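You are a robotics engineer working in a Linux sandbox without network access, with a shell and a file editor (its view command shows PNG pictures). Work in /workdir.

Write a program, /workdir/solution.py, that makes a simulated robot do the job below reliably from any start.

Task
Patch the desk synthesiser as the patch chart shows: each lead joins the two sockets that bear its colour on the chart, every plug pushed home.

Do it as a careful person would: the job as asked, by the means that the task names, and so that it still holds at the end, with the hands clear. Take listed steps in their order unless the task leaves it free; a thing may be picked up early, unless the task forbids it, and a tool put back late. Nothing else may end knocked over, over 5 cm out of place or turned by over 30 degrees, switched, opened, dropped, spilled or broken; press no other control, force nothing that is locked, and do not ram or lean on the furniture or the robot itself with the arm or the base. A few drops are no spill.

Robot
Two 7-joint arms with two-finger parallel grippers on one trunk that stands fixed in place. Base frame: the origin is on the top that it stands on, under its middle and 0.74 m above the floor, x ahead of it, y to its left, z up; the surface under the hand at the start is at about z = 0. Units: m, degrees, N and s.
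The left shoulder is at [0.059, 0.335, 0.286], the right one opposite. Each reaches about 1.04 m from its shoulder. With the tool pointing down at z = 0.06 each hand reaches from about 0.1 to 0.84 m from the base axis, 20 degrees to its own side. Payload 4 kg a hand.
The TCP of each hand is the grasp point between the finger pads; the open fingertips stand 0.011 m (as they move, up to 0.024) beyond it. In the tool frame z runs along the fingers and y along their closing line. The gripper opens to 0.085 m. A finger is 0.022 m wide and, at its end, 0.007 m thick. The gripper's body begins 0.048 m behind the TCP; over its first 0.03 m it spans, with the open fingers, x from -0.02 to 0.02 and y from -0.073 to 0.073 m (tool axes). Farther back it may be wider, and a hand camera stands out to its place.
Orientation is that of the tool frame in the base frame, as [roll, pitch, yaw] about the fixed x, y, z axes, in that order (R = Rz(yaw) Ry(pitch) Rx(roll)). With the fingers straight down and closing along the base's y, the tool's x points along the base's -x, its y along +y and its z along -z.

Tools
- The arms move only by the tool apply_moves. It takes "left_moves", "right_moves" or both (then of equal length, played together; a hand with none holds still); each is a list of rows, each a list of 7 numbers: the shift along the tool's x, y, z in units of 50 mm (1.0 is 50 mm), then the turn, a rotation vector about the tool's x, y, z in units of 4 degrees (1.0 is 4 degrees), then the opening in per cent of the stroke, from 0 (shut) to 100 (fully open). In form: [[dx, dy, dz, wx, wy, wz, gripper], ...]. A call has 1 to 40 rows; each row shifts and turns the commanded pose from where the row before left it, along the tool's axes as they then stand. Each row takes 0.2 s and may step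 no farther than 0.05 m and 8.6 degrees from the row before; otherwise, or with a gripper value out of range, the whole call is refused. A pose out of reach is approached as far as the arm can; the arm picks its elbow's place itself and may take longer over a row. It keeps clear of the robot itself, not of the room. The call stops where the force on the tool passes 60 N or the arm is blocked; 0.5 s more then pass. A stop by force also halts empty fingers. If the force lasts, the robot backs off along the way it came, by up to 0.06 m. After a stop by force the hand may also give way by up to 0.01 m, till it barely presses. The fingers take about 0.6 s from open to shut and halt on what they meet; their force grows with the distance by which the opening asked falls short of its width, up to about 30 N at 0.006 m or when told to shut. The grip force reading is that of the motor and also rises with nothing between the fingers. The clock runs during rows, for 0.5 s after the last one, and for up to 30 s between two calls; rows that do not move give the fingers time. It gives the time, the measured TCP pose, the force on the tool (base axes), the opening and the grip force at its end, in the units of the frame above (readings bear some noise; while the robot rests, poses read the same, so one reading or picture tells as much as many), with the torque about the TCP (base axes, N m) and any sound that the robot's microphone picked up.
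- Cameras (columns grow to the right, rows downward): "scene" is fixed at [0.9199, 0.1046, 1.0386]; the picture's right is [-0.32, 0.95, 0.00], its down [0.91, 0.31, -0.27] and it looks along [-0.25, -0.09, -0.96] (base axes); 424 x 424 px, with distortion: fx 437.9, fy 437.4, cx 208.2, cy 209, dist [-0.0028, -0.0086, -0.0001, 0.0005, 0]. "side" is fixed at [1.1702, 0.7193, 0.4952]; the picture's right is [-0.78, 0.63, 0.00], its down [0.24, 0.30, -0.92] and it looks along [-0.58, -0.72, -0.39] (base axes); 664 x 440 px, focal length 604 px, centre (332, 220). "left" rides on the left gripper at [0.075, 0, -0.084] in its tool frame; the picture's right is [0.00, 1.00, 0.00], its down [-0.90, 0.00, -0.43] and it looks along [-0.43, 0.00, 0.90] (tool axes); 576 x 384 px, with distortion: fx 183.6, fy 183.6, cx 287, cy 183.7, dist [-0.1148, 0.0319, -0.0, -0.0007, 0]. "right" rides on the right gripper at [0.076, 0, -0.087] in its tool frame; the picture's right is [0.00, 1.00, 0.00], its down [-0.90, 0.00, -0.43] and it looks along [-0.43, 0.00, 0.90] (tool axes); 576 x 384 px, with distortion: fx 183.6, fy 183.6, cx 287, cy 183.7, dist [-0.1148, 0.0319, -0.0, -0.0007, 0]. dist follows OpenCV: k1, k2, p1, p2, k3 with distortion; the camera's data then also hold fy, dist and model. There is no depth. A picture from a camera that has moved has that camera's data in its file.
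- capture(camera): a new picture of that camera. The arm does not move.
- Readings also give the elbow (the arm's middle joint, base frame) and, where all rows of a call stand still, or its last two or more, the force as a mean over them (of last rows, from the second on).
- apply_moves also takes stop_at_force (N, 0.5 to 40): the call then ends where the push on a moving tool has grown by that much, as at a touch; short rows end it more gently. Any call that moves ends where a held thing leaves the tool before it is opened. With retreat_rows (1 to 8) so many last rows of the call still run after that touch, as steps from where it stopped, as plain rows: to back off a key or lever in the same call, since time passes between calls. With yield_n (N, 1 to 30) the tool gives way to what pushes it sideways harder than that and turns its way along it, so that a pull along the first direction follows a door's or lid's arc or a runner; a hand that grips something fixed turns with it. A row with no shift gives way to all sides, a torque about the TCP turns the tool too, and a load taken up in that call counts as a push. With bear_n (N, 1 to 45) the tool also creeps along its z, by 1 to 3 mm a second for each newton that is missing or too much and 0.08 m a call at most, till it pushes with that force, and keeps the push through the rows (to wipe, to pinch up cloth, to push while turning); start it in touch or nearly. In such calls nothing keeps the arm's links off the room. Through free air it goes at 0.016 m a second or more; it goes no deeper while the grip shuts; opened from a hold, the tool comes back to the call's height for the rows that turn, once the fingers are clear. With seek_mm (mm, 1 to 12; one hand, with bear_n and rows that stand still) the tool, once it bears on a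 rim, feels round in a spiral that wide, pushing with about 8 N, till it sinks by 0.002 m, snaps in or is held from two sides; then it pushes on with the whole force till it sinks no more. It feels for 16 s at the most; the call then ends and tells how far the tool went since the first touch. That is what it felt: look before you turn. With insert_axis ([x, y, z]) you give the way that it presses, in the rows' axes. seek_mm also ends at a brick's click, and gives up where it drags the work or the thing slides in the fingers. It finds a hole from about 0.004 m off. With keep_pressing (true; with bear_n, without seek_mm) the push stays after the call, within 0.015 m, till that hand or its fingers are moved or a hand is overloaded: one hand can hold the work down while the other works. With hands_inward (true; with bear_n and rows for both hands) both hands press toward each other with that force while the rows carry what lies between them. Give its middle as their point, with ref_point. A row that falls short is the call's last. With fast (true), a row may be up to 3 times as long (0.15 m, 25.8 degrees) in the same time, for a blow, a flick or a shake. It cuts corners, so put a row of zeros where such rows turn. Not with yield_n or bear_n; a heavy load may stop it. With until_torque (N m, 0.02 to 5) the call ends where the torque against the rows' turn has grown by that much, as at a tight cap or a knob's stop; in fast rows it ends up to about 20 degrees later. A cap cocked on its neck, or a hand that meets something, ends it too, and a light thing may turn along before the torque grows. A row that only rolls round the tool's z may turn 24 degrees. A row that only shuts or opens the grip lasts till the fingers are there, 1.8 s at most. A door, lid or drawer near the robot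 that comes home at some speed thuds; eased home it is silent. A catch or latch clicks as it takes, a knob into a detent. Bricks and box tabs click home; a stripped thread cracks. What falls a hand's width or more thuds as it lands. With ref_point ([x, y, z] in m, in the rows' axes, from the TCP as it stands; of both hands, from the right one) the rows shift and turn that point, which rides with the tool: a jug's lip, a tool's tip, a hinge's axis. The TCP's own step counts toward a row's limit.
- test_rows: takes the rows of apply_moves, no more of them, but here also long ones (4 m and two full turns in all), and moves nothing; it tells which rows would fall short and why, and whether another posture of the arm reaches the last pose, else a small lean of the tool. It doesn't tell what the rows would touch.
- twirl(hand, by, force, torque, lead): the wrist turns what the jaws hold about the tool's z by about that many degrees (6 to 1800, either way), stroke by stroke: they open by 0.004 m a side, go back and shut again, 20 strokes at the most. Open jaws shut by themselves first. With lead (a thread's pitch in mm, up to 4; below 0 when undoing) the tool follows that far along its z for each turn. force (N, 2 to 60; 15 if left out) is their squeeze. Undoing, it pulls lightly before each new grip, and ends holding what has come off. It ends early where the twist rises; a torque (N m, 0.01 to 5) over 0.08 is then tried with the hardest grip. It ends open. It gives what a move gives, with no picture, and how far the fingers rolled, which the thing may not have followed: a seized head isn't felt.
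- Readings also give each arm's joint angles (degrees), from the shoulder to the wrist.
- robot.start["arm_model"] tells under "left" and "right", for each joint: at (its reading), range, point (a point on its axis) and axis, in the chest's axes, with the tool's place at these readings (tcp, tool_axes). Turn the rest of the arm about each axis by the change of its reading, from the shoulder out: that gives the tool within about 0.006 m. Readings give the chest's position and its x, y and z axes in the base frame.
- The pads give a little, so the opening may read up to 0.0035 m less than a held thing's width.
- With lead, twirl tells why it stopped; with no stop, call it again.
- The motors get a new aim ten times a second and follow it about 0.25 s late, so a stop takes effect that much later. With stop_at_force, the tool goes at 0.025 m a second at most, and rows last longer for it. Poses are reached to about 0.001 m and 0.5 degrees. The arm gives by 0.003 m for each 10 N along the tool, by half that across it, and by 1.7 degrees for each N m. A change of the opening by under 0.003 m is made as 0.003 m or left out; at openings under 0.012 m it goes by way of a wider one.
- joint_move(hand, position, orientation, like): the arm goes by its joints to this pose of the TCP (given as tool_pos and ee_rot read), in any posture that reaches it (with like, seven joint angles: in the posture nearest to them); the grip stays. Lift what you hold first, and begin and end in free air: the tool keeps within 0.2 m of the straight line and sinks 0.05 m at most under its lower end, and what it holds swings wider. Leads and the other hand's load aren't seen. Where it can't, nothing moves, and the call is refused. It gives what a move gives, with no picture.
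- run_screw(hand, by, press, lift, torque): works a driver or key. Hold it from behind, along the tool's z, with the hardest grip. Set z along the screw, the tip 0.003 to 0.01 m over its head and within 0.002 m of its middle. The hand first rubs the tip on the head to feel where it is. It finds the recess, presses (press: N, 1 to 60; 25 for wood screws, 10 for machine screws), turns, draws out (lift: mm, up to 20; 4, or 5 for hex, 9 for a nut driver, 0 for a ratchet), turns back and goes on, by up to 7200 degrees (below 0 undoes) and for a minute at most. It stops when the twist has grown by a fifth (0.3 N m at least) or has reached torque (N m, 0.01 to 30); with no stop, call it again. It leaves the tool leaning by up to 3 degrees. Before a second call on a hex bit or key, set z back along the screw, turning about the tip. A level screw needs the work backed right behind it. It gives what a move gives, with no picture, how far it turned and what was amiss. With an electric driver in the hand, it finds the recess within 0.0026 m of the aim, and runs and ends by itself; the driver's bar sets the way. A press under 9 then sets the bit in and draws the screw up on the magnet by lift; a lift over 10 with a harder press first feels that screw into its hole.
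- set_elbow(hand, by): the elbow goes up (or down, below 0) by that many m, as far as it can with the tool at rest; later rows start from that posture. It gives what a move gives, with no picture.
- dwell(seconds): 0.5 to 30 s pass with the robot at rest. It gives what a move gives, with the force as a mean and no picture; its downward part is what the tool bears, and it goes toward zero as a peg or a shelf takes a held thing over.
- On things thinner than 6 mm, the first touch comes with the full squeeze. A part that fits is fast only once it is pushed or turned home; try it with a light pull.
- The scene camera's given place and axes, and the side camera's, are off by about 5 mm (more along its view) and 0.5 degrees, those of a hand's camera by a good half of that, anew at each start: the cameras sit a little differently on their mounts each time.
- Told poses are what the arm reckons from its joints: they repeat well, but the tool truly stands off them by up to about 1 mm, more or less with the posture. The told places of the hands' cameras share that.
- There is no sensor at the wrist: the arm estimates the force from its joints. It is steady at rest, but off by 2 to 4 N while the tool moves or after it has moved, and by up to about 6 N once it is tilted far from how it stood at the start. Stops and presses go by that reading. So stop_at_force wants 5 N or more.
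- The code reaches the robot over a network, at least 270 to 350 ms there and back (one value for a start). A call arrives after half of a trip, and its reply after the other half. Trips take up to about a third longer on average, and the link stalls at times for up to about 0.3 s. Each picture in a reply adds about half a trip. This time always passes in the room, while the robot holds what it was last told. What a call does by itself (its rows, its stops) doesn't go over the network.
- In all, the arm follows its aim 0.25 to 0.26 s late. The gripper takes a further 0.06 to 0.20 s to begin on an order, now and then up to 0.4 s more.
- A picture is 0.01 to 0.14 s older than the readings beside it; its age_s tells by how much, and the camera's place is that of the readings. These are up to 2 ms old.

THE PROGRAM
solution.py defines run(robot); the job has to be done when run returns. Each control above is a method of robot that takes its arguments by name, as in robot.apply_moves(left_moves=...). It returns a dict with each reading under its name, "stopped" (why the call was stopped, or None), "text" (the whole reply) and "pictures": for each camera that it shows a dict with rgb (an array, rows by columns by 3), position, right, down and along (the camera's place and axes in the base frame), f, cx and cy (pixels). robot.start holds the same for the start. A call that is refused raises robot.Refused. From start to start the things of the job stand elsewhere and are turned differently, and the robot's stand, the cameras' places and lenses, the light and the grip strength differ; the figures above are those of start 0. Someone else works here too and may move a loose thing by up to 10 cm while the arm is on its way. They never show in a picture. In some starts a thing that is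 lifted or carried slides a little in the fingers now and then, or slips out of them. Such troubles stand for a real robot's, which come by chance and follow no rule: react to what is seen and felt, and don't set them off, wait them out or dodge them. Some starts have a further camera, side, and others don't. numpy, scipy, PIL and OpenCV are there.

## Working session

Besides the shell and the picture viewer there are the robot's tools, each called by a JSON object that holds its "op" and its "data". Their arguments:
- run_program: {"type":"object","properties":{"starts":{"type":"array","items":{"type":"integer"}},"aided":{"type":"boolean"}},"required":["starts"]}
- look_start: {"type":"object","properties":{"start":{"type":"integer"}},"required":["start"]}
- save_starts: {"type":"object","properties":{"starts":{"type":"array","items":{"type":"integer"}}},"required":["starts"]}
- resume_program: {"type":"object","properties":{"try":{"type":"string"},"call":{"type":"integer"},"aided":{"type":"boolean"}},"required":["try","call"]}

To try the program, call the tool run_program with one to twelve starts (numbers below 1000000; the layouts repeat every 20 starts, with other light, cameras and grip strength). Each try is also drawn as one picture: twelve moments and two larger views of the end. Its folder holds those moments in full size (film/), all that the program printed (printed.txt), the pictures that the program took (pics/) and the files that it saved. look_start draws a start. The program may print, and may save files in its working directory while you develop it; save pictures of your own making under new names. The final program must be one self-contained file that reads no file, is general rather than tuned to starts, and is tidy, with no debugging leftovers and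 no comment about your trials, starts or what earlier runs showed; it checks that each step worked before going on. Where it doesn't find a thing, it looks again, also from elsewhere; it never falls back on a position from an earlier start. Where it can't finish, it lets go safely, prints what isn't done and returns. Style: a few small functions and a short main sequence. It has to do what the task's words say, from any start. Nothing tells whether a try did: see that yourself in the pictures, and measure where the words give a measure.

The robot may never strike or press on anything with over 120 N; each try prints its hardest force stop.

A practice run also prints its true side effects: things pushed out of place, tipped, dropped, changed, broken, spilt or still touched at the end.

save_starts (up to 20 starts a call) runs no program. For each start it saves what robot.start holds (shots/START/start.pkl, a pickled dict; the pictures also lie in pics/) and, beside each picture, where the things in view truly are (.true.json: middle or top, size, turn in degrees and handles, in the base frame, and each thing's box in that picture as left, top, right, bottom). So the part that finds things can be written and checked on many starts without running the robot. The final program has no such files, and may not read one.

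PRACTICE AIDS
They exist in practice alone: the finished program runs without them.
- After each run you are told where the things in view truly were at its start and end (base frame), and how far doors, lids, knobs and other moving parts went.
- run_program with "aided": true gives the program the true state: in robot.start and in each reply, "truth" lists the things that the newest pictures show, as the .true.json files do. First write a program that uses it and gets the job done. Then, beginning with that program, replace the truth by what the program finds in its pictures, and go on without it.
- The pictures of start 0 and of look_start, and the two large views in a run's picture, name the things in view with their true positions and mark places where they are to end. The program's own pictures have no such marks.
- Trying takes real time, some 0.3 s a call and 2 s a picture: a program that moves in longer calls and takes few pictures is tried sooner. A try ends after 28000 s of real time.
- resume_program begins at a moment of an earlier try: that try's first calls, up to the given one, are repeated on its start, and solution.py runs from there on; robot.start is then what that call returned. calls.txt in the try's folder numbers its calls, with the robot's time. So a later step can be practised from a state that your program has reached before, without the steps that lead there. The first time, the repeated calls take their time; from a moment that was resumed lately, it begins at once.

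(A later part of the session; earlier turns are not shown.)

```bash
cd /workdir && wc -l src/*.py && cat src/e_rig.py src/f_desk.py
```

```text
  130 src/a_head.py
   82 src/b_survey.py
   67 src/c_sockets.py
  141 src/d_plugs.py
  253 src/e_rig.py
  272 src/f_desk.py
  140 src/g_pick.py
  161 src/h_hand.py
  229 src/i_insert.py
  153 src/j_job.py
 1628 total
# ---------------------------------------------------------------- arms

# The elbows are kept swung outward from their highest place, away from each other and from the joints' ends.
SWIVEL, USUAL_JOINTS = np.radians(50), [-62, 39, -78, 78, 38, 92, 83]
WRIST, FOREARM, UPPER_ARM, STRETCH = 0.31, 0.314, 0.421, 0.7


def leaning(azimuth, lean):
    """Tool axes with the camera toward the azimuth and the wrist leaning that way by lean."""
    return frame(-np.cos(lean) * UP - np.sin(lean) * heading(azimuth), heading(azimuth))


def backward(hand, swing):
    """The azimuth back toward the robot, swung by so many degrees to the hand's own side."""
    return np.pi - SIDE[hand] * np.radians(swing)


def drawn_back(pose, way):
    return pose[0] - way * pose[1][:, 2], pose[1]


def close_to(pose, other, reach):
    """Whether two poses lie within reach of each other and are turned nearly alike."""
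    return np.linalg.norm(pose[0] - other[0]) < reach and np.allclose(pose[1], other[1], atol=4 * reach)


def tilt_and_roll(hand, axes):
    """Tool axes as a tilt from straight down and the camera's azimuth, counted the way the wrist can turn."""
    tilt = Rotation.align_vectors([axes[:, 2]], [-UP])[0].as_rotvec()
    x, y, _ = axes[:, 0] @ turn(tilt)
    return np.r_[tilt, SIDE[hand] * ((SIDE[hand] * np.arctan2(y, x) - 1.4) % (2 * np.pi) + 1.4)]


def between(hand, start, goal, parts):
    """Poses at these parts of the way from one pose to another."""
    first, last = tilt_and_roll(hand, start[1]), tilt_and_roll(hand, goal[1])
    angles = first + np.outer(parts, last - first)
    return [(start[0] + part * (goal[0] - start[0]), turn(angle[:3]) @ leaning(angle[3], 0))
            for part, angle in zip(parts, angles)]


def hand_balls(half_gap):
    """The hand's outline as balls (x, y, z, radius) in the tool frame."""
    pair = [(x, half_gap + 0.004, z, 0.005) for x in (-0.006, 0.006) for z in (0.019, 0.006)]
    pair += [(0, half_gap + 0.009, -0.012, 0.012), (0, half_gap / 2 + 0.028, -0.036, 0.018),
             (0, 0.048, -0.062, 0.021), (0.055, 0.028, -0.157, 0.022)]
    middle = [(0.078, 0, -0.09, 0.025), (0.045, 0, -0.115, 0.025), (-0.04, 0, -0.09, 0.028)]
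    middle += [(0, 0, z, 0.045) for z in np.arange(-0.095, -0.33, -0.04)]
    return np.array(pair + [(x, -y, z, r) for x, y, z, r in pair] + middle)


def elbow_axes(hand, shoulder, pose):
    """Axes of the circle on which the elbow can swing: upward, outward and from the shoulder to the wrist."""
    top, _, line = frame(drawn_back(pose, WRIST)[0] - shoulder, UP).T
    return top, SIDE[hand] * np.cross(top, line), line


def within_stretch(shoulder, pose):
    """The pose with the wrist leaning toward the shoulder by as little as keeps the arm bent."""
    position, axes = pose
    pivot = unit(np.cross(shoulder - position, axes[:, 2]))
    for angle in np.arange(0, 0.6, 0.03):
        pose = position, turn(angle * pivot) @ axes
        if np.linalg.norm(drawn_back(pose, WRIST)[0] - shoulder) < STRETCH:
            break
    return pose


def arm_strain(hand, shoulder, pose):
    """How awkward a pose is for the arm (0 is easy, over 1 is not to be tried), and its links as balls."""
    wrist = drawn_back(pose, WRIST)[0]
    span = np.linalg.norm(wrist - shoulder)
    top, outward, line = elbow_axes(hand, shoulder, pose)
    along = np.clip((UPPER_ARM ** 2 - FOREARM ** 2 + span ** 2) / (2 * span), -UPPER_ARM, UPPER_ARM)
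    out = np.cos(SWIVEL) * top + np.sin(SWIVEL) * outward
    elbow = shoulder + along * line + np.sqrt(UPPER_ARM ** 2 - along ** 2) * out
    forearm = frame(wrist - elbow, -out)
    ahead, back = pose[1][:, 2] @ forearm, -forearm[:, 2] @ pose[1]
    twist, bend = np.degrees([np.arctan2(SIDE[hand] * ahead[1], ahead[0]), np.arccos(ahead[2])])
    wound = 350 - np.degrees(SIDE[hand] * tilt_and_roll(hand, pose[1])[3]) - twist
    roll = wound + 180 - (np.degrees(np.arctan2(SIDE[hand] * back[1], back[0])) + wound) % 360
    excess = np.array([(abs(twist) - 125) / 45, (roll - 135) / 35, (-roll - 20) / 60, (bend - 97) / 18,
                       (20 - bend) / 15, (span - 0.66) / 0.055, (0.36 - span) / 0.08,
                       (0.18 - np.hypot(*wrist[:2])) / 0.09])
    links = np.vstack([np.linspace(shoulder, elbow, 8), np.linspace(elbow, wrist, 7)])
    return np.sum(np.maximum(excess, 0) ** 2), np.c_[links, np.full(len(links), 0.05)]


class Rig:
    """The robot's hands and cameras, moved by poses (position, axes) in the base frame."""

    def __init__(self, robot):
        self.robot, self.last = robot, robot.start
        self.cameras = [name for name in ("scene", "side") if name in robot.start["pictures"]]
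        self.opening = {hand: 100 for hand in SIDE}
        self.held = {hand: None for hand in SIDE}
        self.slipped, self.snapped = set(), False
        self.bent = {hand: np.zeros(3) for hand in SIDE}  # how far each hand is held back from its aim
        self.goals, self.unlucky = {}, []  # the last goal of each hand, and those that led to trouble
        self.first = {hand: (View(hand, robot.start["pictures"][hand]), self.pose(hand)) for hand in SIDE}
        self.mount = {hand: np.zeros(6) for hand in SIDE}
        self.model, self.chest = robot.start["arm_model"], np.array(robot.start["chest position"])
        self.shoulder = {hand: self.model[hand]["point"][1] + self.chest for hand in SIDE}

    def pose(self, hand):
        return (np.array(self.last[hand + "_tool_pos"]),
                Rotation.from_euler("xyz", self.last[hand + "_ee_rot"], degrees=True).as_matrix())

    def width(self, hand):
        return self.last[hand + "_gripper_width"]

    def force(self, hand):
        return np.array(self.last[hand + "_contact_force"])

    def look(self, camera):
        view = View(camera, self.robot.capture(camera=camera)["pictures"][camera])
        return view.shifted(self.mount[camera]) if camera in SIDE else view

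    def tool_in(self, view):
        """The pose of the tool that carries a view's camera, in the frame of that view."""
        first, (position, axes) = self.first[view.camera]
        first = first.shifted(self.mount[view.camera])
        change = view.axes @ first.axes.T
        return view.place + change @ (position - first.place), change @ axes

    def take_in(self, reply):
        """Keep a reply's readings, and notice fingers that have closed on the cable or on nothing."""
        self.last = reply
        self.snapped |= "snap" in reply["text"]
        lost = [hand for hand in SIDE
                if self.held[hand] and self.width(hand) < (0.001 if hand in self.slipped else 0.0075)]
        for hand in lost:
            self.slipped.add(hand)
            if self.width(hand) < 0.001:
                self.held[hand] = None
        if lost:
            raise Trouble(f"the plug slipped in the {' and '.join(lost)} hand")
        if reply["stopped"]:
            self.bent = {hand: np.zeros(3) for hand in SIDE}
            raise Trouble(f"a move was stopped: {reply['stopped']}")

    def play(self, rows):
        self.take_in(self.robot.apply_moves(**{hand + "_moves": rows[hand] for hand in rows}))

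    def wait(self, seconds):
        self.take_in(self.robot.dwell(seconds=seconds))

    def grip(self, hand, opening):
        self.opening[hand], self.held[hand] = opening, None
        self.slipped.discard(hand)
        self.play({hand: [[0, 0, 0, 0, 0, 0, opening]]})

    def nudge(self, hand, shifts):
        """Shift the commanded position row by row, whatever the hand bears on."""
        position, axes = self.pose(hand)
        self.play({hand: [[*step, 0, 0, 0, self.opening[hand]] for step in (np.array(shifts) @ axes / 0.05).tolist()]})
        self.bent[hand] += position + np.sum(shifts, axis=0) - self.pose(hand)[0]

    def relax(self, hand):
        self.nudge(hand, [-self.bent[hand] / 2] * 2)

    def swivel(self, hand, pose=None, elbow=None):
        """The elbow's swivel, and by how much the elbow has to rise to have the usual one."""
        if pose is None:
            pose, elbow = self.pose(hand), self.last[hand + "_elbow"]
        top, outward, _ = elbow_axes(hand, self.shoulder[hand], pose)
        high, wide = (elbow - self.shoulder[hand]) @ np.transpose([top, outward])
        return np.arctan2(wide, high), top[2] * (np.hypot(wide, high) * np.cos(SWIVEL) - high)

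    def trim(self, hand):
        swivel, rise = self.swivel(hand)
        if swivel > 0.15 and abs(swivel - SWIVEL) > 0.17:
            self.take_in(self.robot.set_elbow(hand=hand, by=float(rise)))

    def at_ease(self, hand):
        """Whether the shoulder, the elbow and the wrist all bend the usual way."""
        joints = self.last[hand + "_joint angles"]
        return min(joints[1], joints[5], self.swivel(hand)[0] - 0.15) > 0

    def steady_for(self, hand, path):
        """The index up to which the tool can follow a path before the elbow has swung far."""
        points, axes = self.model[hand]["point"] + self.chest, np.array(self.model[hand]["axis"])
        turns = np.radians(np.subtract(self.last[hand + "_joint angles"], self.model[hand]["at"]))
        for index, (here, there) in enumerate(zip(path, path[1:] + path[-1:])):
            for k, angle in enumerate(turns):
                rotation = turn(angle * axes[k]).T
                points[k:], axes[k:] = points[k] + (points[k:] - points[k]) @ rotation, axes[k:] @ rotation
            if index > 1 and abs(self.swivel(hand, here, points[3])[0] - self.swivel(hand)[0]) > 0.3:
                return index - 1
            step = np.r_[there[0] - here[0], Rotation.from_matrix(there[1] @ here[1].T).as_rotvec()]
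            turns = np.linalg.pinv(np.c_[np.cross(axes, here[0] - points), axes].T, 0.005) @ step
        return len(path) - 1

    def unwind(self, hand, pose):
        """Go to a pose in free air by the joints, into the arm's usual posture."""
        angles = Rotation.from_matrix(pose[1]).as_euler("xyz", degrees=True)
        self.take_in(self.robot.joint_move(hand=hand, position=pose[0].tolist(), orientation=angles.tolist(),
                                           like=USUAL_JOINTS))
        self.trim(hand)

    def feel_to(self, hand, goal):
        """Take a hand slowly to a pose, or till something holds it back. Gives the pull on it."""
        poses, before = between(hand, self.pose(hand), goal, np.linspace(0, 1, 21)), self.force(hand)
        reply = self.robot.apply_moves(**{hand + "_moves": self.rows(hand, poses)}, stop_at_force=6)
        self.take_in({**reply, "stopped": None} if "as much as was asked" in str(reply["stopped"]) else reply)
        pull = self.force(hand) - before
        self.trim(hand)
        return pull

    def rows(self, hand, poses):
        return [[*((b[0] - a[0]) @ a[1] / 0.05).tolist(),
                 *(Rotation.from_matrix(a[1].T @ b[1]).as_rotvec(degrees=True) / 4).tolist(),
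                 self.opening[hand]] for a, b in zip(poses, poses[1:])]

    def reaches(self, route):
        """Whether the arms can go, from the posture that they have, through these goals one after the other."""
        paths = {hand: [self.pose(hand)] for hand in route[0]}
        for goals, hand in itertools.product(route, paths):
            paths[hand] += between(hand, paths[hand][-1], goals[hand], np.arange(1, 11) / 10)
        reply = self.robot.test_rows(**{hand + "_moves": self.rows(hand, paths[hand]) for hand in paths})
        return "fall short" not in reply["text"]

    def glide(self, goals, speed):
        """Take hands straight to their goals, starting and ending gently."""
        count, starts = 2, {hand: (self.pose(hand)[0] + self.bent[hand], self.pose(hand)[1]) for hand in goals}
        for hand, (position, axes) in goals.items():
            change = tilt_and_roll(hand, axes) - tilt_and_roll(hand, starts[hand][1])
            angle = np.degrees(np.linalg.norm(change[:3]) + abs(change[3]))
            count = max(count, np.linalg.norm(position - starts[hand][0]) / min(speed, 0.245) / 0.2, angle / 8.4)
            self.bent[hand] = np.zeros(3)
        parts = (1 - np.cos(np.linspace(0, np.pi, int(np.ceil(count * np.pi / 2)) + 1))) / 2
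        rows = {hand: self.rows(hand, between(hand, starts[hand], goals[hand], parts)) for hand in goals}
        for first in range(0, len(parts) - 1, 40):
            self.play({hand: rows[hand][first:first + 40] for hand in rows})
        for hand in goals:
            if not close_to(starts[hand], goals[hand], 0.04):
                self.trim(hand)
        if any(np.linalg.norm(self.pose(hand)[0] - goals[hand][0]) > 0.012 for hand in goals):
            raise Shortfall("a hand did not get where it was sent")

    def move(self, goals, speed=0.2):
        """Take hands to their goals, halting on the way where an elbow has to be put back."""
        self.goals.update(goals)
        for _ in range(5):
            paths = {hand: between(hand, self.pose(hand), goals[hand], np.linspace(0, 1, 25)) for hand in goals}
            halt = min(self.steady_for(hand, paths[hand]) for hand in goals)
            if halt == 24:
                break
            note("halt", halt)  # DEV
            self.glide({hand: paths[hand][halt] for hand in goals}, speed)
        self.glide(goals, speed)


# ---------------------------------------------------------------- keeping clear

# The leads that are in stand as arches; a hand at this height passes over them.
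OVER_ARCHES = 0.27


def box_gap(points, low, high):
    return np.linalg.norm(np.maximum(np.maximum(low - points, points - high), 0), axis=-1)


def crowding(gaps, radii):
    """A penalty that passes 1 where balls come within a few millimetres of something."""
    return np.sum(2 * np.maximum(1 - (gaps - radii) / np.minimum(0.7 * radii, 0.02), 0) ** 2)


class Desk:
    """What is known of the job: where the synthesiser and the chart stand, and what is plugged in."""

    def __init__(self, synth, chart):
        self.synth, self.chart = synth, chart
        self.stands = {}  # the synthesiser's stand as each arm reckons it
        self.patches, self.seated, self.doubtful = {}, set(), set()

    def colour_in(self, index):
        """The colour of the plug that is seated in a socket, or None."""
        return next((colour for colour, pair in self.patches.items() if index in self.seated & set(pair)), None)

    def gaps(self, points):
        """Distance from each point to the table, the synthesiser, the plugs in it and the chart."""
        local, board = from_base(self.synth, points), from_base(self.chart, points)
        gaps = [points[:, 2] + 0.006, box_gap(local, [-0.12, -0.15, 0], [0.075, 0.15, PANEL])]
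        gaps += [box_gap(local, knob - 0.008, knob + 0.008) for knob in KNOBS]
        gaps += [box_gap(local, SOCKETS[k] - 0.005, SOCKETS[k] + [0.005, 0.005, 0.05]) for k in self.seated]
        face = board @ [np.sin(CHART_SLANT), 0, np.cos(CHART_SLANT)]
        gaps += [box_gap(np.c_[board, face], [-0.18, -0.215, 0, -1], [0.005, 0.215, 0.265, 0.003])]
        return np.min(gaps, axis=0)

    def under(self, points):
        """The height of the table or the panel at these places."""
        return PANEL * (box_gap(from_base(self.synth, points)[..., :2], [-0.12, -0.15], [0.075, 0.15]) == 0)

    def hides(self, view, point):
        """Whether the chart or the synthesiser stands between the camera and the point."""
        return (self.gaps(np.linspace(point + 0.01 * UP, view.place, 200)) == 0).sum() > 1


def azimuth(desk, hand, swing):
    """The way a hand leans over the panel: toward its back, and by swing to the hand's own side."""
    return desk.synth[3] + backward(hand, swing)


def facing(rig, hand):
    """The azimuth toward which a hand leans now."""
    x, y, _ = rig.pose(hand)[1][:, 0]
    return np.arctan2(y, x)


def body(rig, hand, pose, opening=None):
    """Strain and balls of a hand and its arm at a pose."""
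    strain, links = arm_strain(hand, rig.shoulder[hand], pose)
    balls = hand_balls(max(0.005, 0.000425 * (rig.opening[hand] if opening is None else opening)))
    return strain, np.vstack([np.c_[balls[:, :3] @ pose[1].T + pose[0], balls[:, 3]], links])


def cost(rig, desk, goals, opening=None):
    """Strain, crowding and past trouble with these hands at their goals and any other where it is."""
    poses = {hand: goals.get(hand) or rig.pose(hand) for hand in SIDE}
    bodies = {hand: body(rig, hand, poses[hand], opening if hand in goals else None) for hand in SIDE}
    left, right = (position - np.outer(np.linspace(0, 0.3, 16), axes[:, 2]) for position, axes in poses.values())
    total = (max(0.11 - cdist(left, right).min(), 0) / 0.015) ** 2
    for hand in goals:
        (strain, balls), others = bodies[hand], bodies[OTHER[hand]][1]
        gaps = (cdist(balls[:, :3], others[:, :3]) - others[:, 3]).min(axis=1) - 0.015
        total += strain + crowding(np.minimum(gaps, desk.gaps(balls[:, :3])), balls[:, 3])
    return total + 0.6 * sum(hand in goals and close_to(goals[hand], pose, 0.04) for hand, pose in rig.unlucky)


def easiest(rig, desk, routes, opening=None):
    """The index of the best route that is clear and in reach, earlier ones being preferred.

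    A route is a list of goals, each a dict of poses by hand.
    """
    costs = [max([0.2] + [cost(rig, desk, goals, opening) for goals in route]) + 0.4 * k / len(routes)
             for k, route in enumerate(routes)]
    for k in np.argsort(costs)[:25]:
        note("formation", round(costs[k], 2), int(k), len(routes))  # DEV
        if costs[k] < 4 and rig.reaches(routes[k]):
            return k
    raise Shortfall("no way for the hands is clear")


def take_up(rig, desk, routes, speed=0.2):
    """Go to the first goals of the easiest route."""
    rig.move(routes[easiest(rig, desk, routes)][0], speed)


def visit(rig, desk, hand, poses, floor=0.0):
    """Go to the easiest of these poses."""
    travel(rig, desk, hand, poses[easiest(rig, desk, [[{hand: pose}] for pose in poses])], floor)


def raised(rig, hand, pose, height):
    """A pose lifted to at least this height, and leaning if the arm needs that to get there."""
    return within_stretch(rig.shoulder[hand], (np.maximum(pose[0], [-np.inf, -np.inf, height]), pose[1]))


def lift_clear(rig, hand, height):
    """Lift a hand out of the cables.

    If one hangs on a finger, the hand stands upright over its pull to shed it. If the arm
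    can't go straight up, the hand shifts toward where the arm has more room.
    """
    for attempt in range(8):
        low = rig.pose(hand)[0][2] < height - 0.015
        pull = rig.feel_to(hand, raised(rig, hand, rig.pose(hand), height)) if low else 0 * UP
        position, axes = rig.pose(hand)
        if position[2] > height - 0.015:
            return
        note("snag", hand, pull, position)  # DEV
        if np.linalg.norm(pull) > 3.5:
            shift = 0.05 * pull * [1, 1, 0] / max(np.linalg.norm(pull), 6) - 0.01 * UP
            rig.feel_to(hand, (position + shift, leaning(facing(rig, hand), 0)))
        elif attempt:
            room = unit([0.55 - position[0], 0.1 * SIDE[hand] - position[1], 0])
            rig.feel_to(hand, (position + 0.025 * attempt * room + 0.01 * UP, axes))
    raise Trouble("something holds the hand back")


def travel(rig, desk, hand, goal, floor=0.0, speed=0.25):
    """Go to a pose straight, or by way of the lowest level above floor that is clear."""
    if desk.seated:
        floor = max(floor, OVER_ARCHES)
        lift_clear(rig, hand, OVER_ARCHES)
    start, routes = rig.pose(hand), []
    for level in [floor] + [z for z in (0.16, 0.24, 0.34) if z > floor]:
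        stops = [raised(rig, hand, pose, level) for pose in (start, goal)]
        worst = max(cost(rig, desk, {hand: pose}) for pose in between(hand, *stops, np.linspace(0.1, 0.9, 9)))
        routes.append((max(worst, 0.8) + level, stops))
    for stop in min(routes, key=lambda route: route[0])[1] + [goal]:
        if not close_to(stop, rig.pose(hand), 0.007):
            rig.move({hand: stop}, speed)


def rest_pose(hand):
    return np.array([0.48, 0.5 * SIDE[hand], 0.34]), leaning(np.pi + 1.5 * SIDE[hand], 0)


def settle_arm(rig, hand):
    """Bring an arm whose hand is high in free air to rest in its usual posture."""
    try:
        rig.unwind(hand, rest_pose(hand))
    except rig.robot.Refused:
        wrist_straight = rest_pose(hand)[0], leaning(np.pi, 0.8)
        with contextlib.suppress(Shortfall):
            rig.move({hand: wrist_straight})
        rig.unwind(hand, wrist_straight)
        rig.move({hand: rest_pose(hand)})


def park(rig, desk, hand):
    if not close_to(rig.pose(hand), rest_pose(hand), 0.01):
        with contextlib.suppress(Shortfall):
            travel(rig, desk, hand, rest_pose(hand), floor=OVER_ARCHES)
    if not (rig.at_ease(hand) and close_to(rig.pose(hand), rest_pose(hand), 0.02)):
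        note("settle", hand, rig.last[hand + "_joint angles"])  # DEV
        lift_clear(rig, hand, OVER_ARCHES + 0.05)
        settle_arm(rig, hand)


# ---------------------------------------------------------------- survey

def vantage_views(rig):
    """Pictures of the whole desk: from the fixed cameras, then from each hand held high."""
    for camera in rig.cameras:
        yield rig.look(camera)
    for x, hand in itertools.product((0.5, 0.58), SIDE):
        rig.move({hand: (np.array([x, 0.1 * SIDE[hand], 0.34]), leaning(np.pi + 1.3 * SIDE[hand], -0.15))})
        view = rig.look(hand)
        rig.move({hand: rest_pose(hand)})
        yield view


def find_desk(rig):
    """Find the synthesiser and the chart, and read the chart."""
    synth = chart = patches = None
    for view in vantage_views(rig):
        if synth is None:
            likeness, stand = find_thing(view, SYNTH_PATTERN)
            synth = stand if likeness > 0.75 else None
        if patches is None:
            likeness, chart = find_thing(view, CHART_PATTERN)
            patches = read_chart(view, chart) if likeness > 0.75 else None
        if synth is not None and patches:
            desk = Desk(synth, chart)
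            desk.patches = patches
            return desk
    raise Trouble("the synthesiser or its chart can't be made out")


def calibrate(rig, desk, hand):
    """Look at the sockets from several sides to learn how the hand's camera sits."""
    side, views = SIDE[hand], []
    for x, y, z, swing, lean in ((0.0, 0.11, 0.17, -75, -10), (0.0, 0.06, 0.15, -45, 5), (0.04, 0.07, 0.15, -10, 5),
                                 (0.02, 0.05, 0.16, 10, 25), (0.02, -0.02, 0.13, 25, 35)):
        visit(rig, desk, hand, [(to_base(desk.synth, [x, side * y, z]),
                                 leaning(azimuth(desk, hand, swing + extra), np.radians(lean)))
                                for extra in (0, -15, 15, -30, 30)])
        rig.wait(0.5)
        views.append(rig.look(hand))
    rig.mount[hand], desk.stands[hand] = fit_mount(views, desk.synth)
    desk.synth = np.mean(list(desk.stands.values()), axis=0)
    note("mount", hand, rig.mount[hand], desk.stands[hand])  # DEV
    park(rig, desk, hand)


def search_synth(desk, views):
    """The shift and turn of the synthesiser that best explain the bare sockets and seated plugs in these views."""
    step, spare, half = 0.002, 50, 120
    span = np.arange(-half, half + 1) * step
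    maps = {colour: 0 for colour in map(desk.colour_in, range(len(SOCKETS)))}
    for view, colour in itertools.product(views, maps):
        if colour:
            barrel = view.sample(tint(view, colour), lattice(span, span, PANEL + np.array([0.008, 0.016, 0.024])), 0)
            maps[colour] += barrel.reshape(len(span), len(span), -1).min(axis=2)
        else:
            likeness = maximum_filter(match_nut(view, PANEL * UP, half * step, step / 4), 7)[::4, ::4]
            maps[colour] += np.clip(4 * (likeness - 0.5), 0, 1)
    found = []
    for yaw in np.radians(np.arange(-36, 36.5, 1)):
        corners = np.rint(SOCKETS @ turn(UP * yaw).T / step).astype(int) + half - spare
        score = sum(maps[desk.colour_in(k)][i:i + 2 * spare + 1, j:j + 2 * spare + 1]
                    for k, (i, j, _) in enumerate(corners))
        i, j = np.unravel_index(score.argmax(), score.shape)
        found.append((score[i, j], (i - spare) * step, (j - spare) * step, yaw))
    _, x, y, yaw = max(found)
    note("search", max(found))  # DEV
    return np.r_[turn(UP * desk.synth[3]) @ [x, y, 0], yaw]


def follow_synth(desk, views):
    """Check that the sockets are where they were, and find them anew if the synthesiser has been moved."""
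    def placed(change):
        return [view.within(desk.stands[view.camera] + change) for view in views]

    def count(change):
        return sum(len(spot_sockets(view, 0.002)[0]) for view in placed(change))
    in_place = count(0)
    if in_place < 3 * len(views):
        change = search_synth(desk, placed(0))
        for reach in (0.006, 0.002):
            spotted = [spot_sockets(view, reach) for view in placed(change)]
            change += solve(lambda x: np.concatenate(list(map(socket_misfit, placed(change + x), spotted))),
                            [0.003, 0.003, 1e-5, 0.02])
        note("follow", in_place, count(change), change)  # DEV
        if count(change) >= max(in_place + 2, 3):
            desk.synth = desk.synth + change
            desk.stands = {hand: stand + change for hand, stand in desk.stands.items()}


def survey(rig):
    rig.move({hand: (rig.pose(hand)[0] * [1, 1, 0] + 0.35 * UP, rig.pose(hand)[1]) for hand in SIDE})
    for hand in SIDE:
        rig.trim(hand)
        if not rig.at_ease(hand):
            settle_arm(rig, hand)
    rig.move({hand: rest_pose(hand) for hand in SIDE})
    desk = find_desk(rig)
    for hand in SIDE:
        calibrate(rig, desk, hand)
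    return desk
```

```bash
cd /workdir && cat src/g_pick.py src/h_hand.py
```

```text
# ---------------------------------------------------------------- picking a lead up

LEVEL_DIRECTIONS = np.array([heading(angle) for angle in np.radians(np.arange(0, 360, 10))])


def lying_plugs(view, desk, colour, middle, reach, least):
    """Plugs of this colour that lie on the table or the panel within reach of middle."""
    span = np.arange(-reach, reach, 0.002)
    centres = lattice(span + middle[0], span + middle[1], [BARREL])
    centres[:, 2] += desk.under(centres)
    return [plug for score, plug in search_plugs([view], colour, centres, LEVEL_DIRECTIONS)
            if score > least and not desk.hides(view, plug[0])]


def hands_for(desk, point):
    """Both hands, the one on the point's side of the synthesiser first."""
    return sorted(SIDE, key=lambda hand: -SIDE[hand] * from_base(desk.synth, point)[1])


def look_down(rig, desk, point):
    """A picture from straight above a point, or None if neither hand gets there."""
    for hand in hands_for(desk, point):
        park(rig, desk, OTHER[hand])
        poses = []
        for swing, lean, height in itertools.product((-90, -60, -120, -30, 0), (0, 0.25), (0.2, 0.27)):
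            axes = leaning(azimuth(desk, hand, swing), lean)
            poses.append((point + height * UP - axes @ [0.075, 0, -0.085], axes))
        with contextlib.suppress(Shortfall):
            visit(rig, desk, hand, poses, floor=0.15)
            return rig.look(hand)
    return None


def likely_places(rig, desk, colour):
    """Places to look for a lead: where the fixed cameras show its colour, then all round the synthesiser."""
    for camera in rig.cameras:
        yield from (plug[0] for plug in lying_plugs(rig.look(camera), desk, colour, desk.synth, 0.5, 0.5)[:3])
    for y, x in itertools.product((-0.25, 0.25, -0.1, 0.1, -0.42), (0.06, -0.1)):
        yield to_base(desk.synth, [x, y, 0])


def clutter(view, plug, back):
    """The share of the fingers' way, at so far back from a lying plug's centre, that other cables take up."""
    across = np.cross(UP, plug[1])
    strip = np.arange(0.008, 0.021, 0.001) - 0.003 * bool(back)
    way = lattice(np.arange(-0.014, 0.01, 0.002) - back, np.r_[-strip, strip], [0])
    rgb = view.sample(view.rgb, plug[0] + way @ [plug[1], across, UP], 0)
    return np.mean(np.ptp(rgb, axis=1) > 0.35 * rgb.max(axis=1) + 0.02)


def hold_for(lean, depth, level):
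    """A plug's pose in the tool frame, at this many degrees to the fingers.

    Its axis runs depth inside a corner of the pads, and that corner lies at level along the plug.
    """
    axis = np.array([np.sin(np.radians(lean)), 0, np.cos(np.radians(lean))])
    inward = np.cross([0, np.sign(lean), 0], axis)
    return np.array([-0.011 * np.sign(lean), 0, 0.024]) + depth * inward - level * axis, axis


def pinch_pose(plug, lean, back):
    """The tool pose that pinches a lying plug or its cable, the fingertips just touching what it lies on."""
    centre, axis = hold_for(lean, BARREL, np.interp(abs(lean), [40, 90], [-0.006, -0.013]) - back)
    axes = frame(plug[1], -UP) @ frame(axis, UP).T
    return plug[0] - axes @ centre, axes


def best_pinch(rig, desk, view, plugs):
    """The easiest way to pinch one of the plugs: (hand, plug, lean, back).

    Held at 40 degrees a plug can go straight in. Its cable is taken only where the plug is hemmed in.
    """
    options, leans = [], ((40, 0), (65, 1), (90, 1), (-90, 1.2), (-65, 1.4))
    ways = [(lean, 0, dislike) for lean, dislike in leans]
    ways += [(lean, back, 2.5 + 10 * back) for lean in (90, -90) for back in (0.04, 0.055)]
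    for hand, plug, (lean, back, dislike) in itertools.product(SIDE, plugs, ways):
        pose = pinch_pose(plug, lean, back)
        effort = max(cost(rig, desk, {hand: goal, OTHER[hand]: rest_pose(OTHER[hand])}, 30)
                     for goal in (pose, raised(rig, hand, pose, OVER_ARCHES)))
        effort += dislike + 20 * clutter(view, plug, back) + 1.2 * (hand != view.camera)
        options.append((effort, hand, plug, lean, back))
    note("best", min(o[0] for o in options), len(plugs))  # DEV
    return min(options, key=lambda option: option[0])[1:]


def close_on_plug(rig, hand, hold, thinnest=0.008):
    """Shut the fingers. Tells if they got a plug's barrel, or something down to thinnest; if not, they open again."""
    opening = rig.opening[hand]
    rig.grip(hand, 0)
    if not thinnest < rig.width(hand) < 0.0115:
        rig.grip(hand, opening)
        return False
    rig.held[hand] = hold
    if rig.width(hand) < 0.008:
        rig.slipped.add(hand)
    return True


def pinch(rig, desk, colour, hand, plug, lean, back):
    """Close in on a lying plug, check that it is still there, grip it and lift it."""
    position, axes = pinch_pose(plug, lean, back)
    rig.opening[hand] = 22 if back else 30
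    park(rig, desk, OTHER[hand])
    travel(rig, desk, hand, (position + 0.035 * UP, axes), floor=0.1)
    view = rig.look(hand)
    plug, agree = fit_plug([view], colour, plug, UP, [0.003, 0.0002, 0.003, 0.15, 0.01],
                           [(rig.tool_in(view), rig.width(hand))])
    note("pinch", colour, hand, plug[0], plug[1], agree, lean, back, barrel_end(view, colour, plug))  # DEV
    if min(agree) < 8:
        raise Trouble("the plug is no longer where it lay")
    position, axes = pinch_pose(plug, lean, back)
    rig.move({hand: (position + 0.008 * UP, axes)})
    rig.move({hand: (position, axes)}, 0.02)
    rig.wait(0.5)
    position, axes = rig.pose(hand)
    hold = (plug[0] - position) @ axes * [1, 0, 1], unit(plug[1] @ axes * [1, 0, 1])
    if not close_on_plug(rig, hand, hold, 0.0015 if back else 0.008):
        raise Trouble("the plug was not gripped")
    rig.move({hand: (position + 0.02 * UP, axes)}, 0.05)
    lift_clear(rig, hand, 0.3)


def carry(rig, desk, hand, goal):
    """Carry a dangling lead, high enough to clear the synthesiser if that is on the way."""
    crossing = desk.under(np.linspace(rig.pose(hand)[0], goal[0], 20)).any()
    travel(rig, desk, hand, goal, floor=0.41 if crossing else 0.3, speed=0.15)


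def pick_up(rig, desk, colour):
    """Find a lead and lift it by one plug."""
    for hand in SIDE:
        park(rig, desk, hand)
    for place in likely_places(rig, desk, colour):
        view = look_down(rig, desk, place)
        plugs = view and lying_plugs(view, desk, colour, place, 0.16, 0.65)[:2]
        if plugs:
            return pinch(rig, desk, colour, *best_pinch(rig, desk, view, plugs))
    raise Trouble("the lead can't be found")


# ---------------------------------------------------------------- taking the plugs tip down

# A plug goes in with the hand leaning, so that its cable passes clear of the hand.
TAKING_HOLD = hold_for(44, 0.008, -0.008)
PUSHING_HOLD = hold_for(40, 0.012, -0.011)
TAKING_SWINGS = (50, 35, 65, 20, 80, 0)
HANGING_DIRECTIONS = np.array([np.sin(tilt) * heading(angle) - np.cos(tilt) * UP for tilt in np.arange(0, 1.3, 0.18)
                               for angle in np.linspace(0, 2 * np.pi, 1 + int(28 * np.sin(tilt)), endpoint=False)])


def tool_for(plug, toward, hold):
    """The tool pose, leaning toward an azimuth, at which a plug held like this has the given pose."""
    axes = frame(plug[1], heading(toward)) @ frame(hold[1], np.array([1.0, 0, 0])).T
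    return plug[0] - axes @ hold[0], axes


def well_held(rig, hand):
    """Whether the pin can be set into a socket without the fingers or the camera meeting the panel."""
    if not rig.held[hand] or hand in rig.slipped:
        return False
    centre, axis = rig.held[hand]
    lowest = (np.array([0.011, 0, 0.024]) - centre) @ axis
    return 28 < np.degrees(np.arctan2(axis[0], axis[2])) < 52 and -0.002 < lowest < 0.014


def dangle(rig, holder, spot, axes):
    """The holder's pose, with these axes, from which the free plug hangs at a spot."""
    centre, way = (axes @ part for part in rig.held[holder])
    return spot + 0.07 * unit(way * [1, 1, 0]) + (0.252 + 0.058 * way[2]) * UP - centre, axes


def viewing_poses(taker, spot):
    """Poses from which a hand sees a dangling plug from different sides."""
    toward = backward(taker, 50)
    aside = heading(toward - SIDE[taker] * np.pi / 2)
    return [(spot + back * heading(toward) + shift * aside + rise * UP, leaning(toward, 0.6))
            for back, shift, rise in ((0.04, 0.11, 0.09), (0.07, 0, 0.08), (0.1, 0.07, 0.04))]


def abreast(place):
    """Goals for the two hands, level with each other, high on either side of a place."""
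    return [{hand: (place * [1, 1, 0] + [forward, 0.065 * SIDE[hand], OVER_ARCHES],
                    leaning(backward(hand, 30) + np.radians(skew), lean)) for hand in SIDE}
            for forward, lean, skew in itertools.product((0, 0.05), (0.65, 0.45), (0, 20, -20, 40, -40))]


def side_by_side(rig, desk, place):
    take_up(rig, desk, [[goals] for goals in abreast(place)], 0.15)


def plan_hand_over(rig, desk, holder):
    """Where the free plug is to hang, over the bare table if both arms reach it there, and the holder's pose."""
    taker, options = OTHER[holder], []
    places = ((0.26, 0.16, 0), (0.22, 0.16, 0.2), (-0.24, 0.16, 0.6), (0, 0.24, 0.8))
    for x, (y, z, dislike) in itertools.product((-0.04, 0, -0.08), places):
        spot = to_base(desk.synth, [x, SIDE[holder] * y, z])
        dislike += 10 * max(0.42 - np.hypot(*spot[:2]), 0)
        poses = viewing_poses(taker, spot)[:2] + [tool_for((spot, -UP), backward(taker, 50), TAKING_HOLD)]
        least = max(0.4, min(cost(rig, desk, goals, 0) for goals in abreast(spot)))
        for swing, lean in itertools.product((18, 0, -15), (0.3, 0.1)):
            above = dangle(rig, holder, spot, leaning(backward(holder, swing), lean))
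            effort = max(cost(rig, desk, {holder: above, taker: pose}, 50) for pose in poses)
            options.append((max(effort, least) + dislike, spot, above))
    note("spot", holder, min(o[0] for o in options), divmod(int(np.argmin([o[0] for o in options])), 6))  # DEV
    return min(options, key=lambda option: option[0])[1:]


def drop_plug(rig, desk, taker, spot, above):
    """Bring the taker's plug under the holder, with some slack left in the cable, and let go of it."""
    toward = backward(taker, 50)
    axes = leaning(toward, 0.7)
    rise = 0.035 + 0.045 * (1 + (axes @ rig.held[taker][1])[2]) + 0.02 * len(rig.slipped)
    take_up(rig, desk, [[{OTHER[taker]: above, taker: (spot + [aside, SIDE[taker] * aside, rise], axes)}]
                        for aside in (0, 0.015, 0.03, 0.045)], 0.15)
    rig.grip(taker, 50)
    rig.move({taker: (rig.pose(taker)[0] + 0.06 * heading(toward) + max(0.07 - rise, 0) * UP, axes)})
    rig.wait(3)


def let_dangle(rig, desk, holder):
    """Let the other plug hang free from the holder. Gives the spot where it hangs."""
    taker, (spot, above) = OTHER[holder], plan_hand_over(rig, desk, holder)
    if rig.held[taker]:
        side_by_side(rig, desk, np.mean([rig.pose(hand)[0] for hand in SIDE], axis=0))
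        side_by_side(rig, desk, spot)
        drop_plug(rig, desk, taker, spot, above)
    else:
        park(rig, desk, taker)
        carry(rig, desk, holder, above)
        travel(rig, desk, taker, viewing_poses(taker, spot)[0], floor=OVER_ARCHES)
    return spot


def find_dangling(rig, hand, colour, spot):
    """Look at the dangling plug from two sides. Gives its pose and the views."""
    views, span = [], np.arange(-0.09, 0.09, 0.003)
    centres = spot + lattice(span, span, span[10:])
    for pose in viewing_poses(hand, spot):
        rig.move({hand: pose})
        views.append(rig.look(hand))
        for other in views[-2::-1]:
            found = search_plugs([views[-1], other], colour, centres, HANGING_DIRECTIONS)
            if found: note("dangling", found[0][0], found[0][1][0] - spot, found[0][1][1])  # DEV
            if found and found[0][0] > 0.5:
                return found[0][1], [other, views[-1]]
    raise Trouble("the dangling plug can't be seen")


def turn_kink(rig, desk, holder, plug):
    """Turn the holder about a plug that hangs askew, till that points a way in which it can be taken."""
    taker, (position, axes), routes = OTHER[holder], rig.pose(holder), []
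    for angle, swing in itertools.product(sorted(range(-150, 151, 25), key=abs), TAKING_SWINGS):
        spin = turn(np.radians(angle) * UP)
        taking = tool_for((plug[0], spin @ plug[1]), backward(taker, swing), TAKING_HOLD)
        routes.append([{holder: (plug[0] + spin @ (position - plug[0]), spin @ axes), taker: pose}
                       for pose in viewing_poses(taker, plug[0])[:2] + [drawn_back(taking, 0.03), taking]])
    take_up(rig, desk, routes, 0.1)
    rig.wait(2)


def take_dangling(rig, desk, hand, colour, plug, views):
    """Close in on a dangling plug from the side that suits the arm, look once more and grip it."""
    def taking(toward, back):
        position, axes = tool_for(plug, toward, TAKING_HOLD)
        return {hand: (position + back * frame(plug[1], heading(toward))[:, 0], axes)}
    sides = [backward(hand, swing) for swing in TAKING_SWINGS]
    for back in (0.03, 0):
        plug, _ = fit_plug(views, colour, plug, heading(sides[0]), [0.003, 0.003, 0.003, 0.15, 0.15])
        note("take", hand, plug[0], plug[1], _)  # DEV
        sides = [sides[easiest(rig, desk, [[taking(toward, back), taking(toward, 0)] for toward in sides])]]
        rig.move(taking(sides[0], back), 0.05 + 3 * back)
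        if back:
            views.append(rig.look(hand))
    if not close_on_plug(rig, hand, TAKING_HOLD):
        rig.move({hand: drawn_back(rig.pose(hand), 0.06)})
        raise Trouble("the dangling plug was missed")


def hand_over(rig, desk, holder, colour):
    """Let the other plug dangle from the holder and take it, anew if need be, with the other hand."""
    taker = OTHER[holder]
    if not rig.held[taker]:
        rig.opening[taker] = 50
    spot = let_dangle(rig, desk, holder)
    plug, views = find_dangling(rig, taker, colour, spot)
    if plug[1][2] > -0.87:
        turn_kink(rig, desk, holder, plug)
        plug, views = find_dangling(rig, taker, colour, plug[0])
    take_dangling(rig, desk, taker, colour, plug, views)
    side_by_side(rig, desk, spot)


def take_both(rig, desk, colour):
    """Go on until each hand holds one of the lead's plugs well."""
    if not any(rig.held.values()):
        pick_up(rig, desk, colour)
    while not all(well_held(rig, hand) for hand in SIDE):
        holder = max(SIDE, key=lambda hand: (well_held(rig, hand), bool(rig.held[hand]), hand not in rig.slipped))
        hand_over(rig, desk, holder, colour)
```

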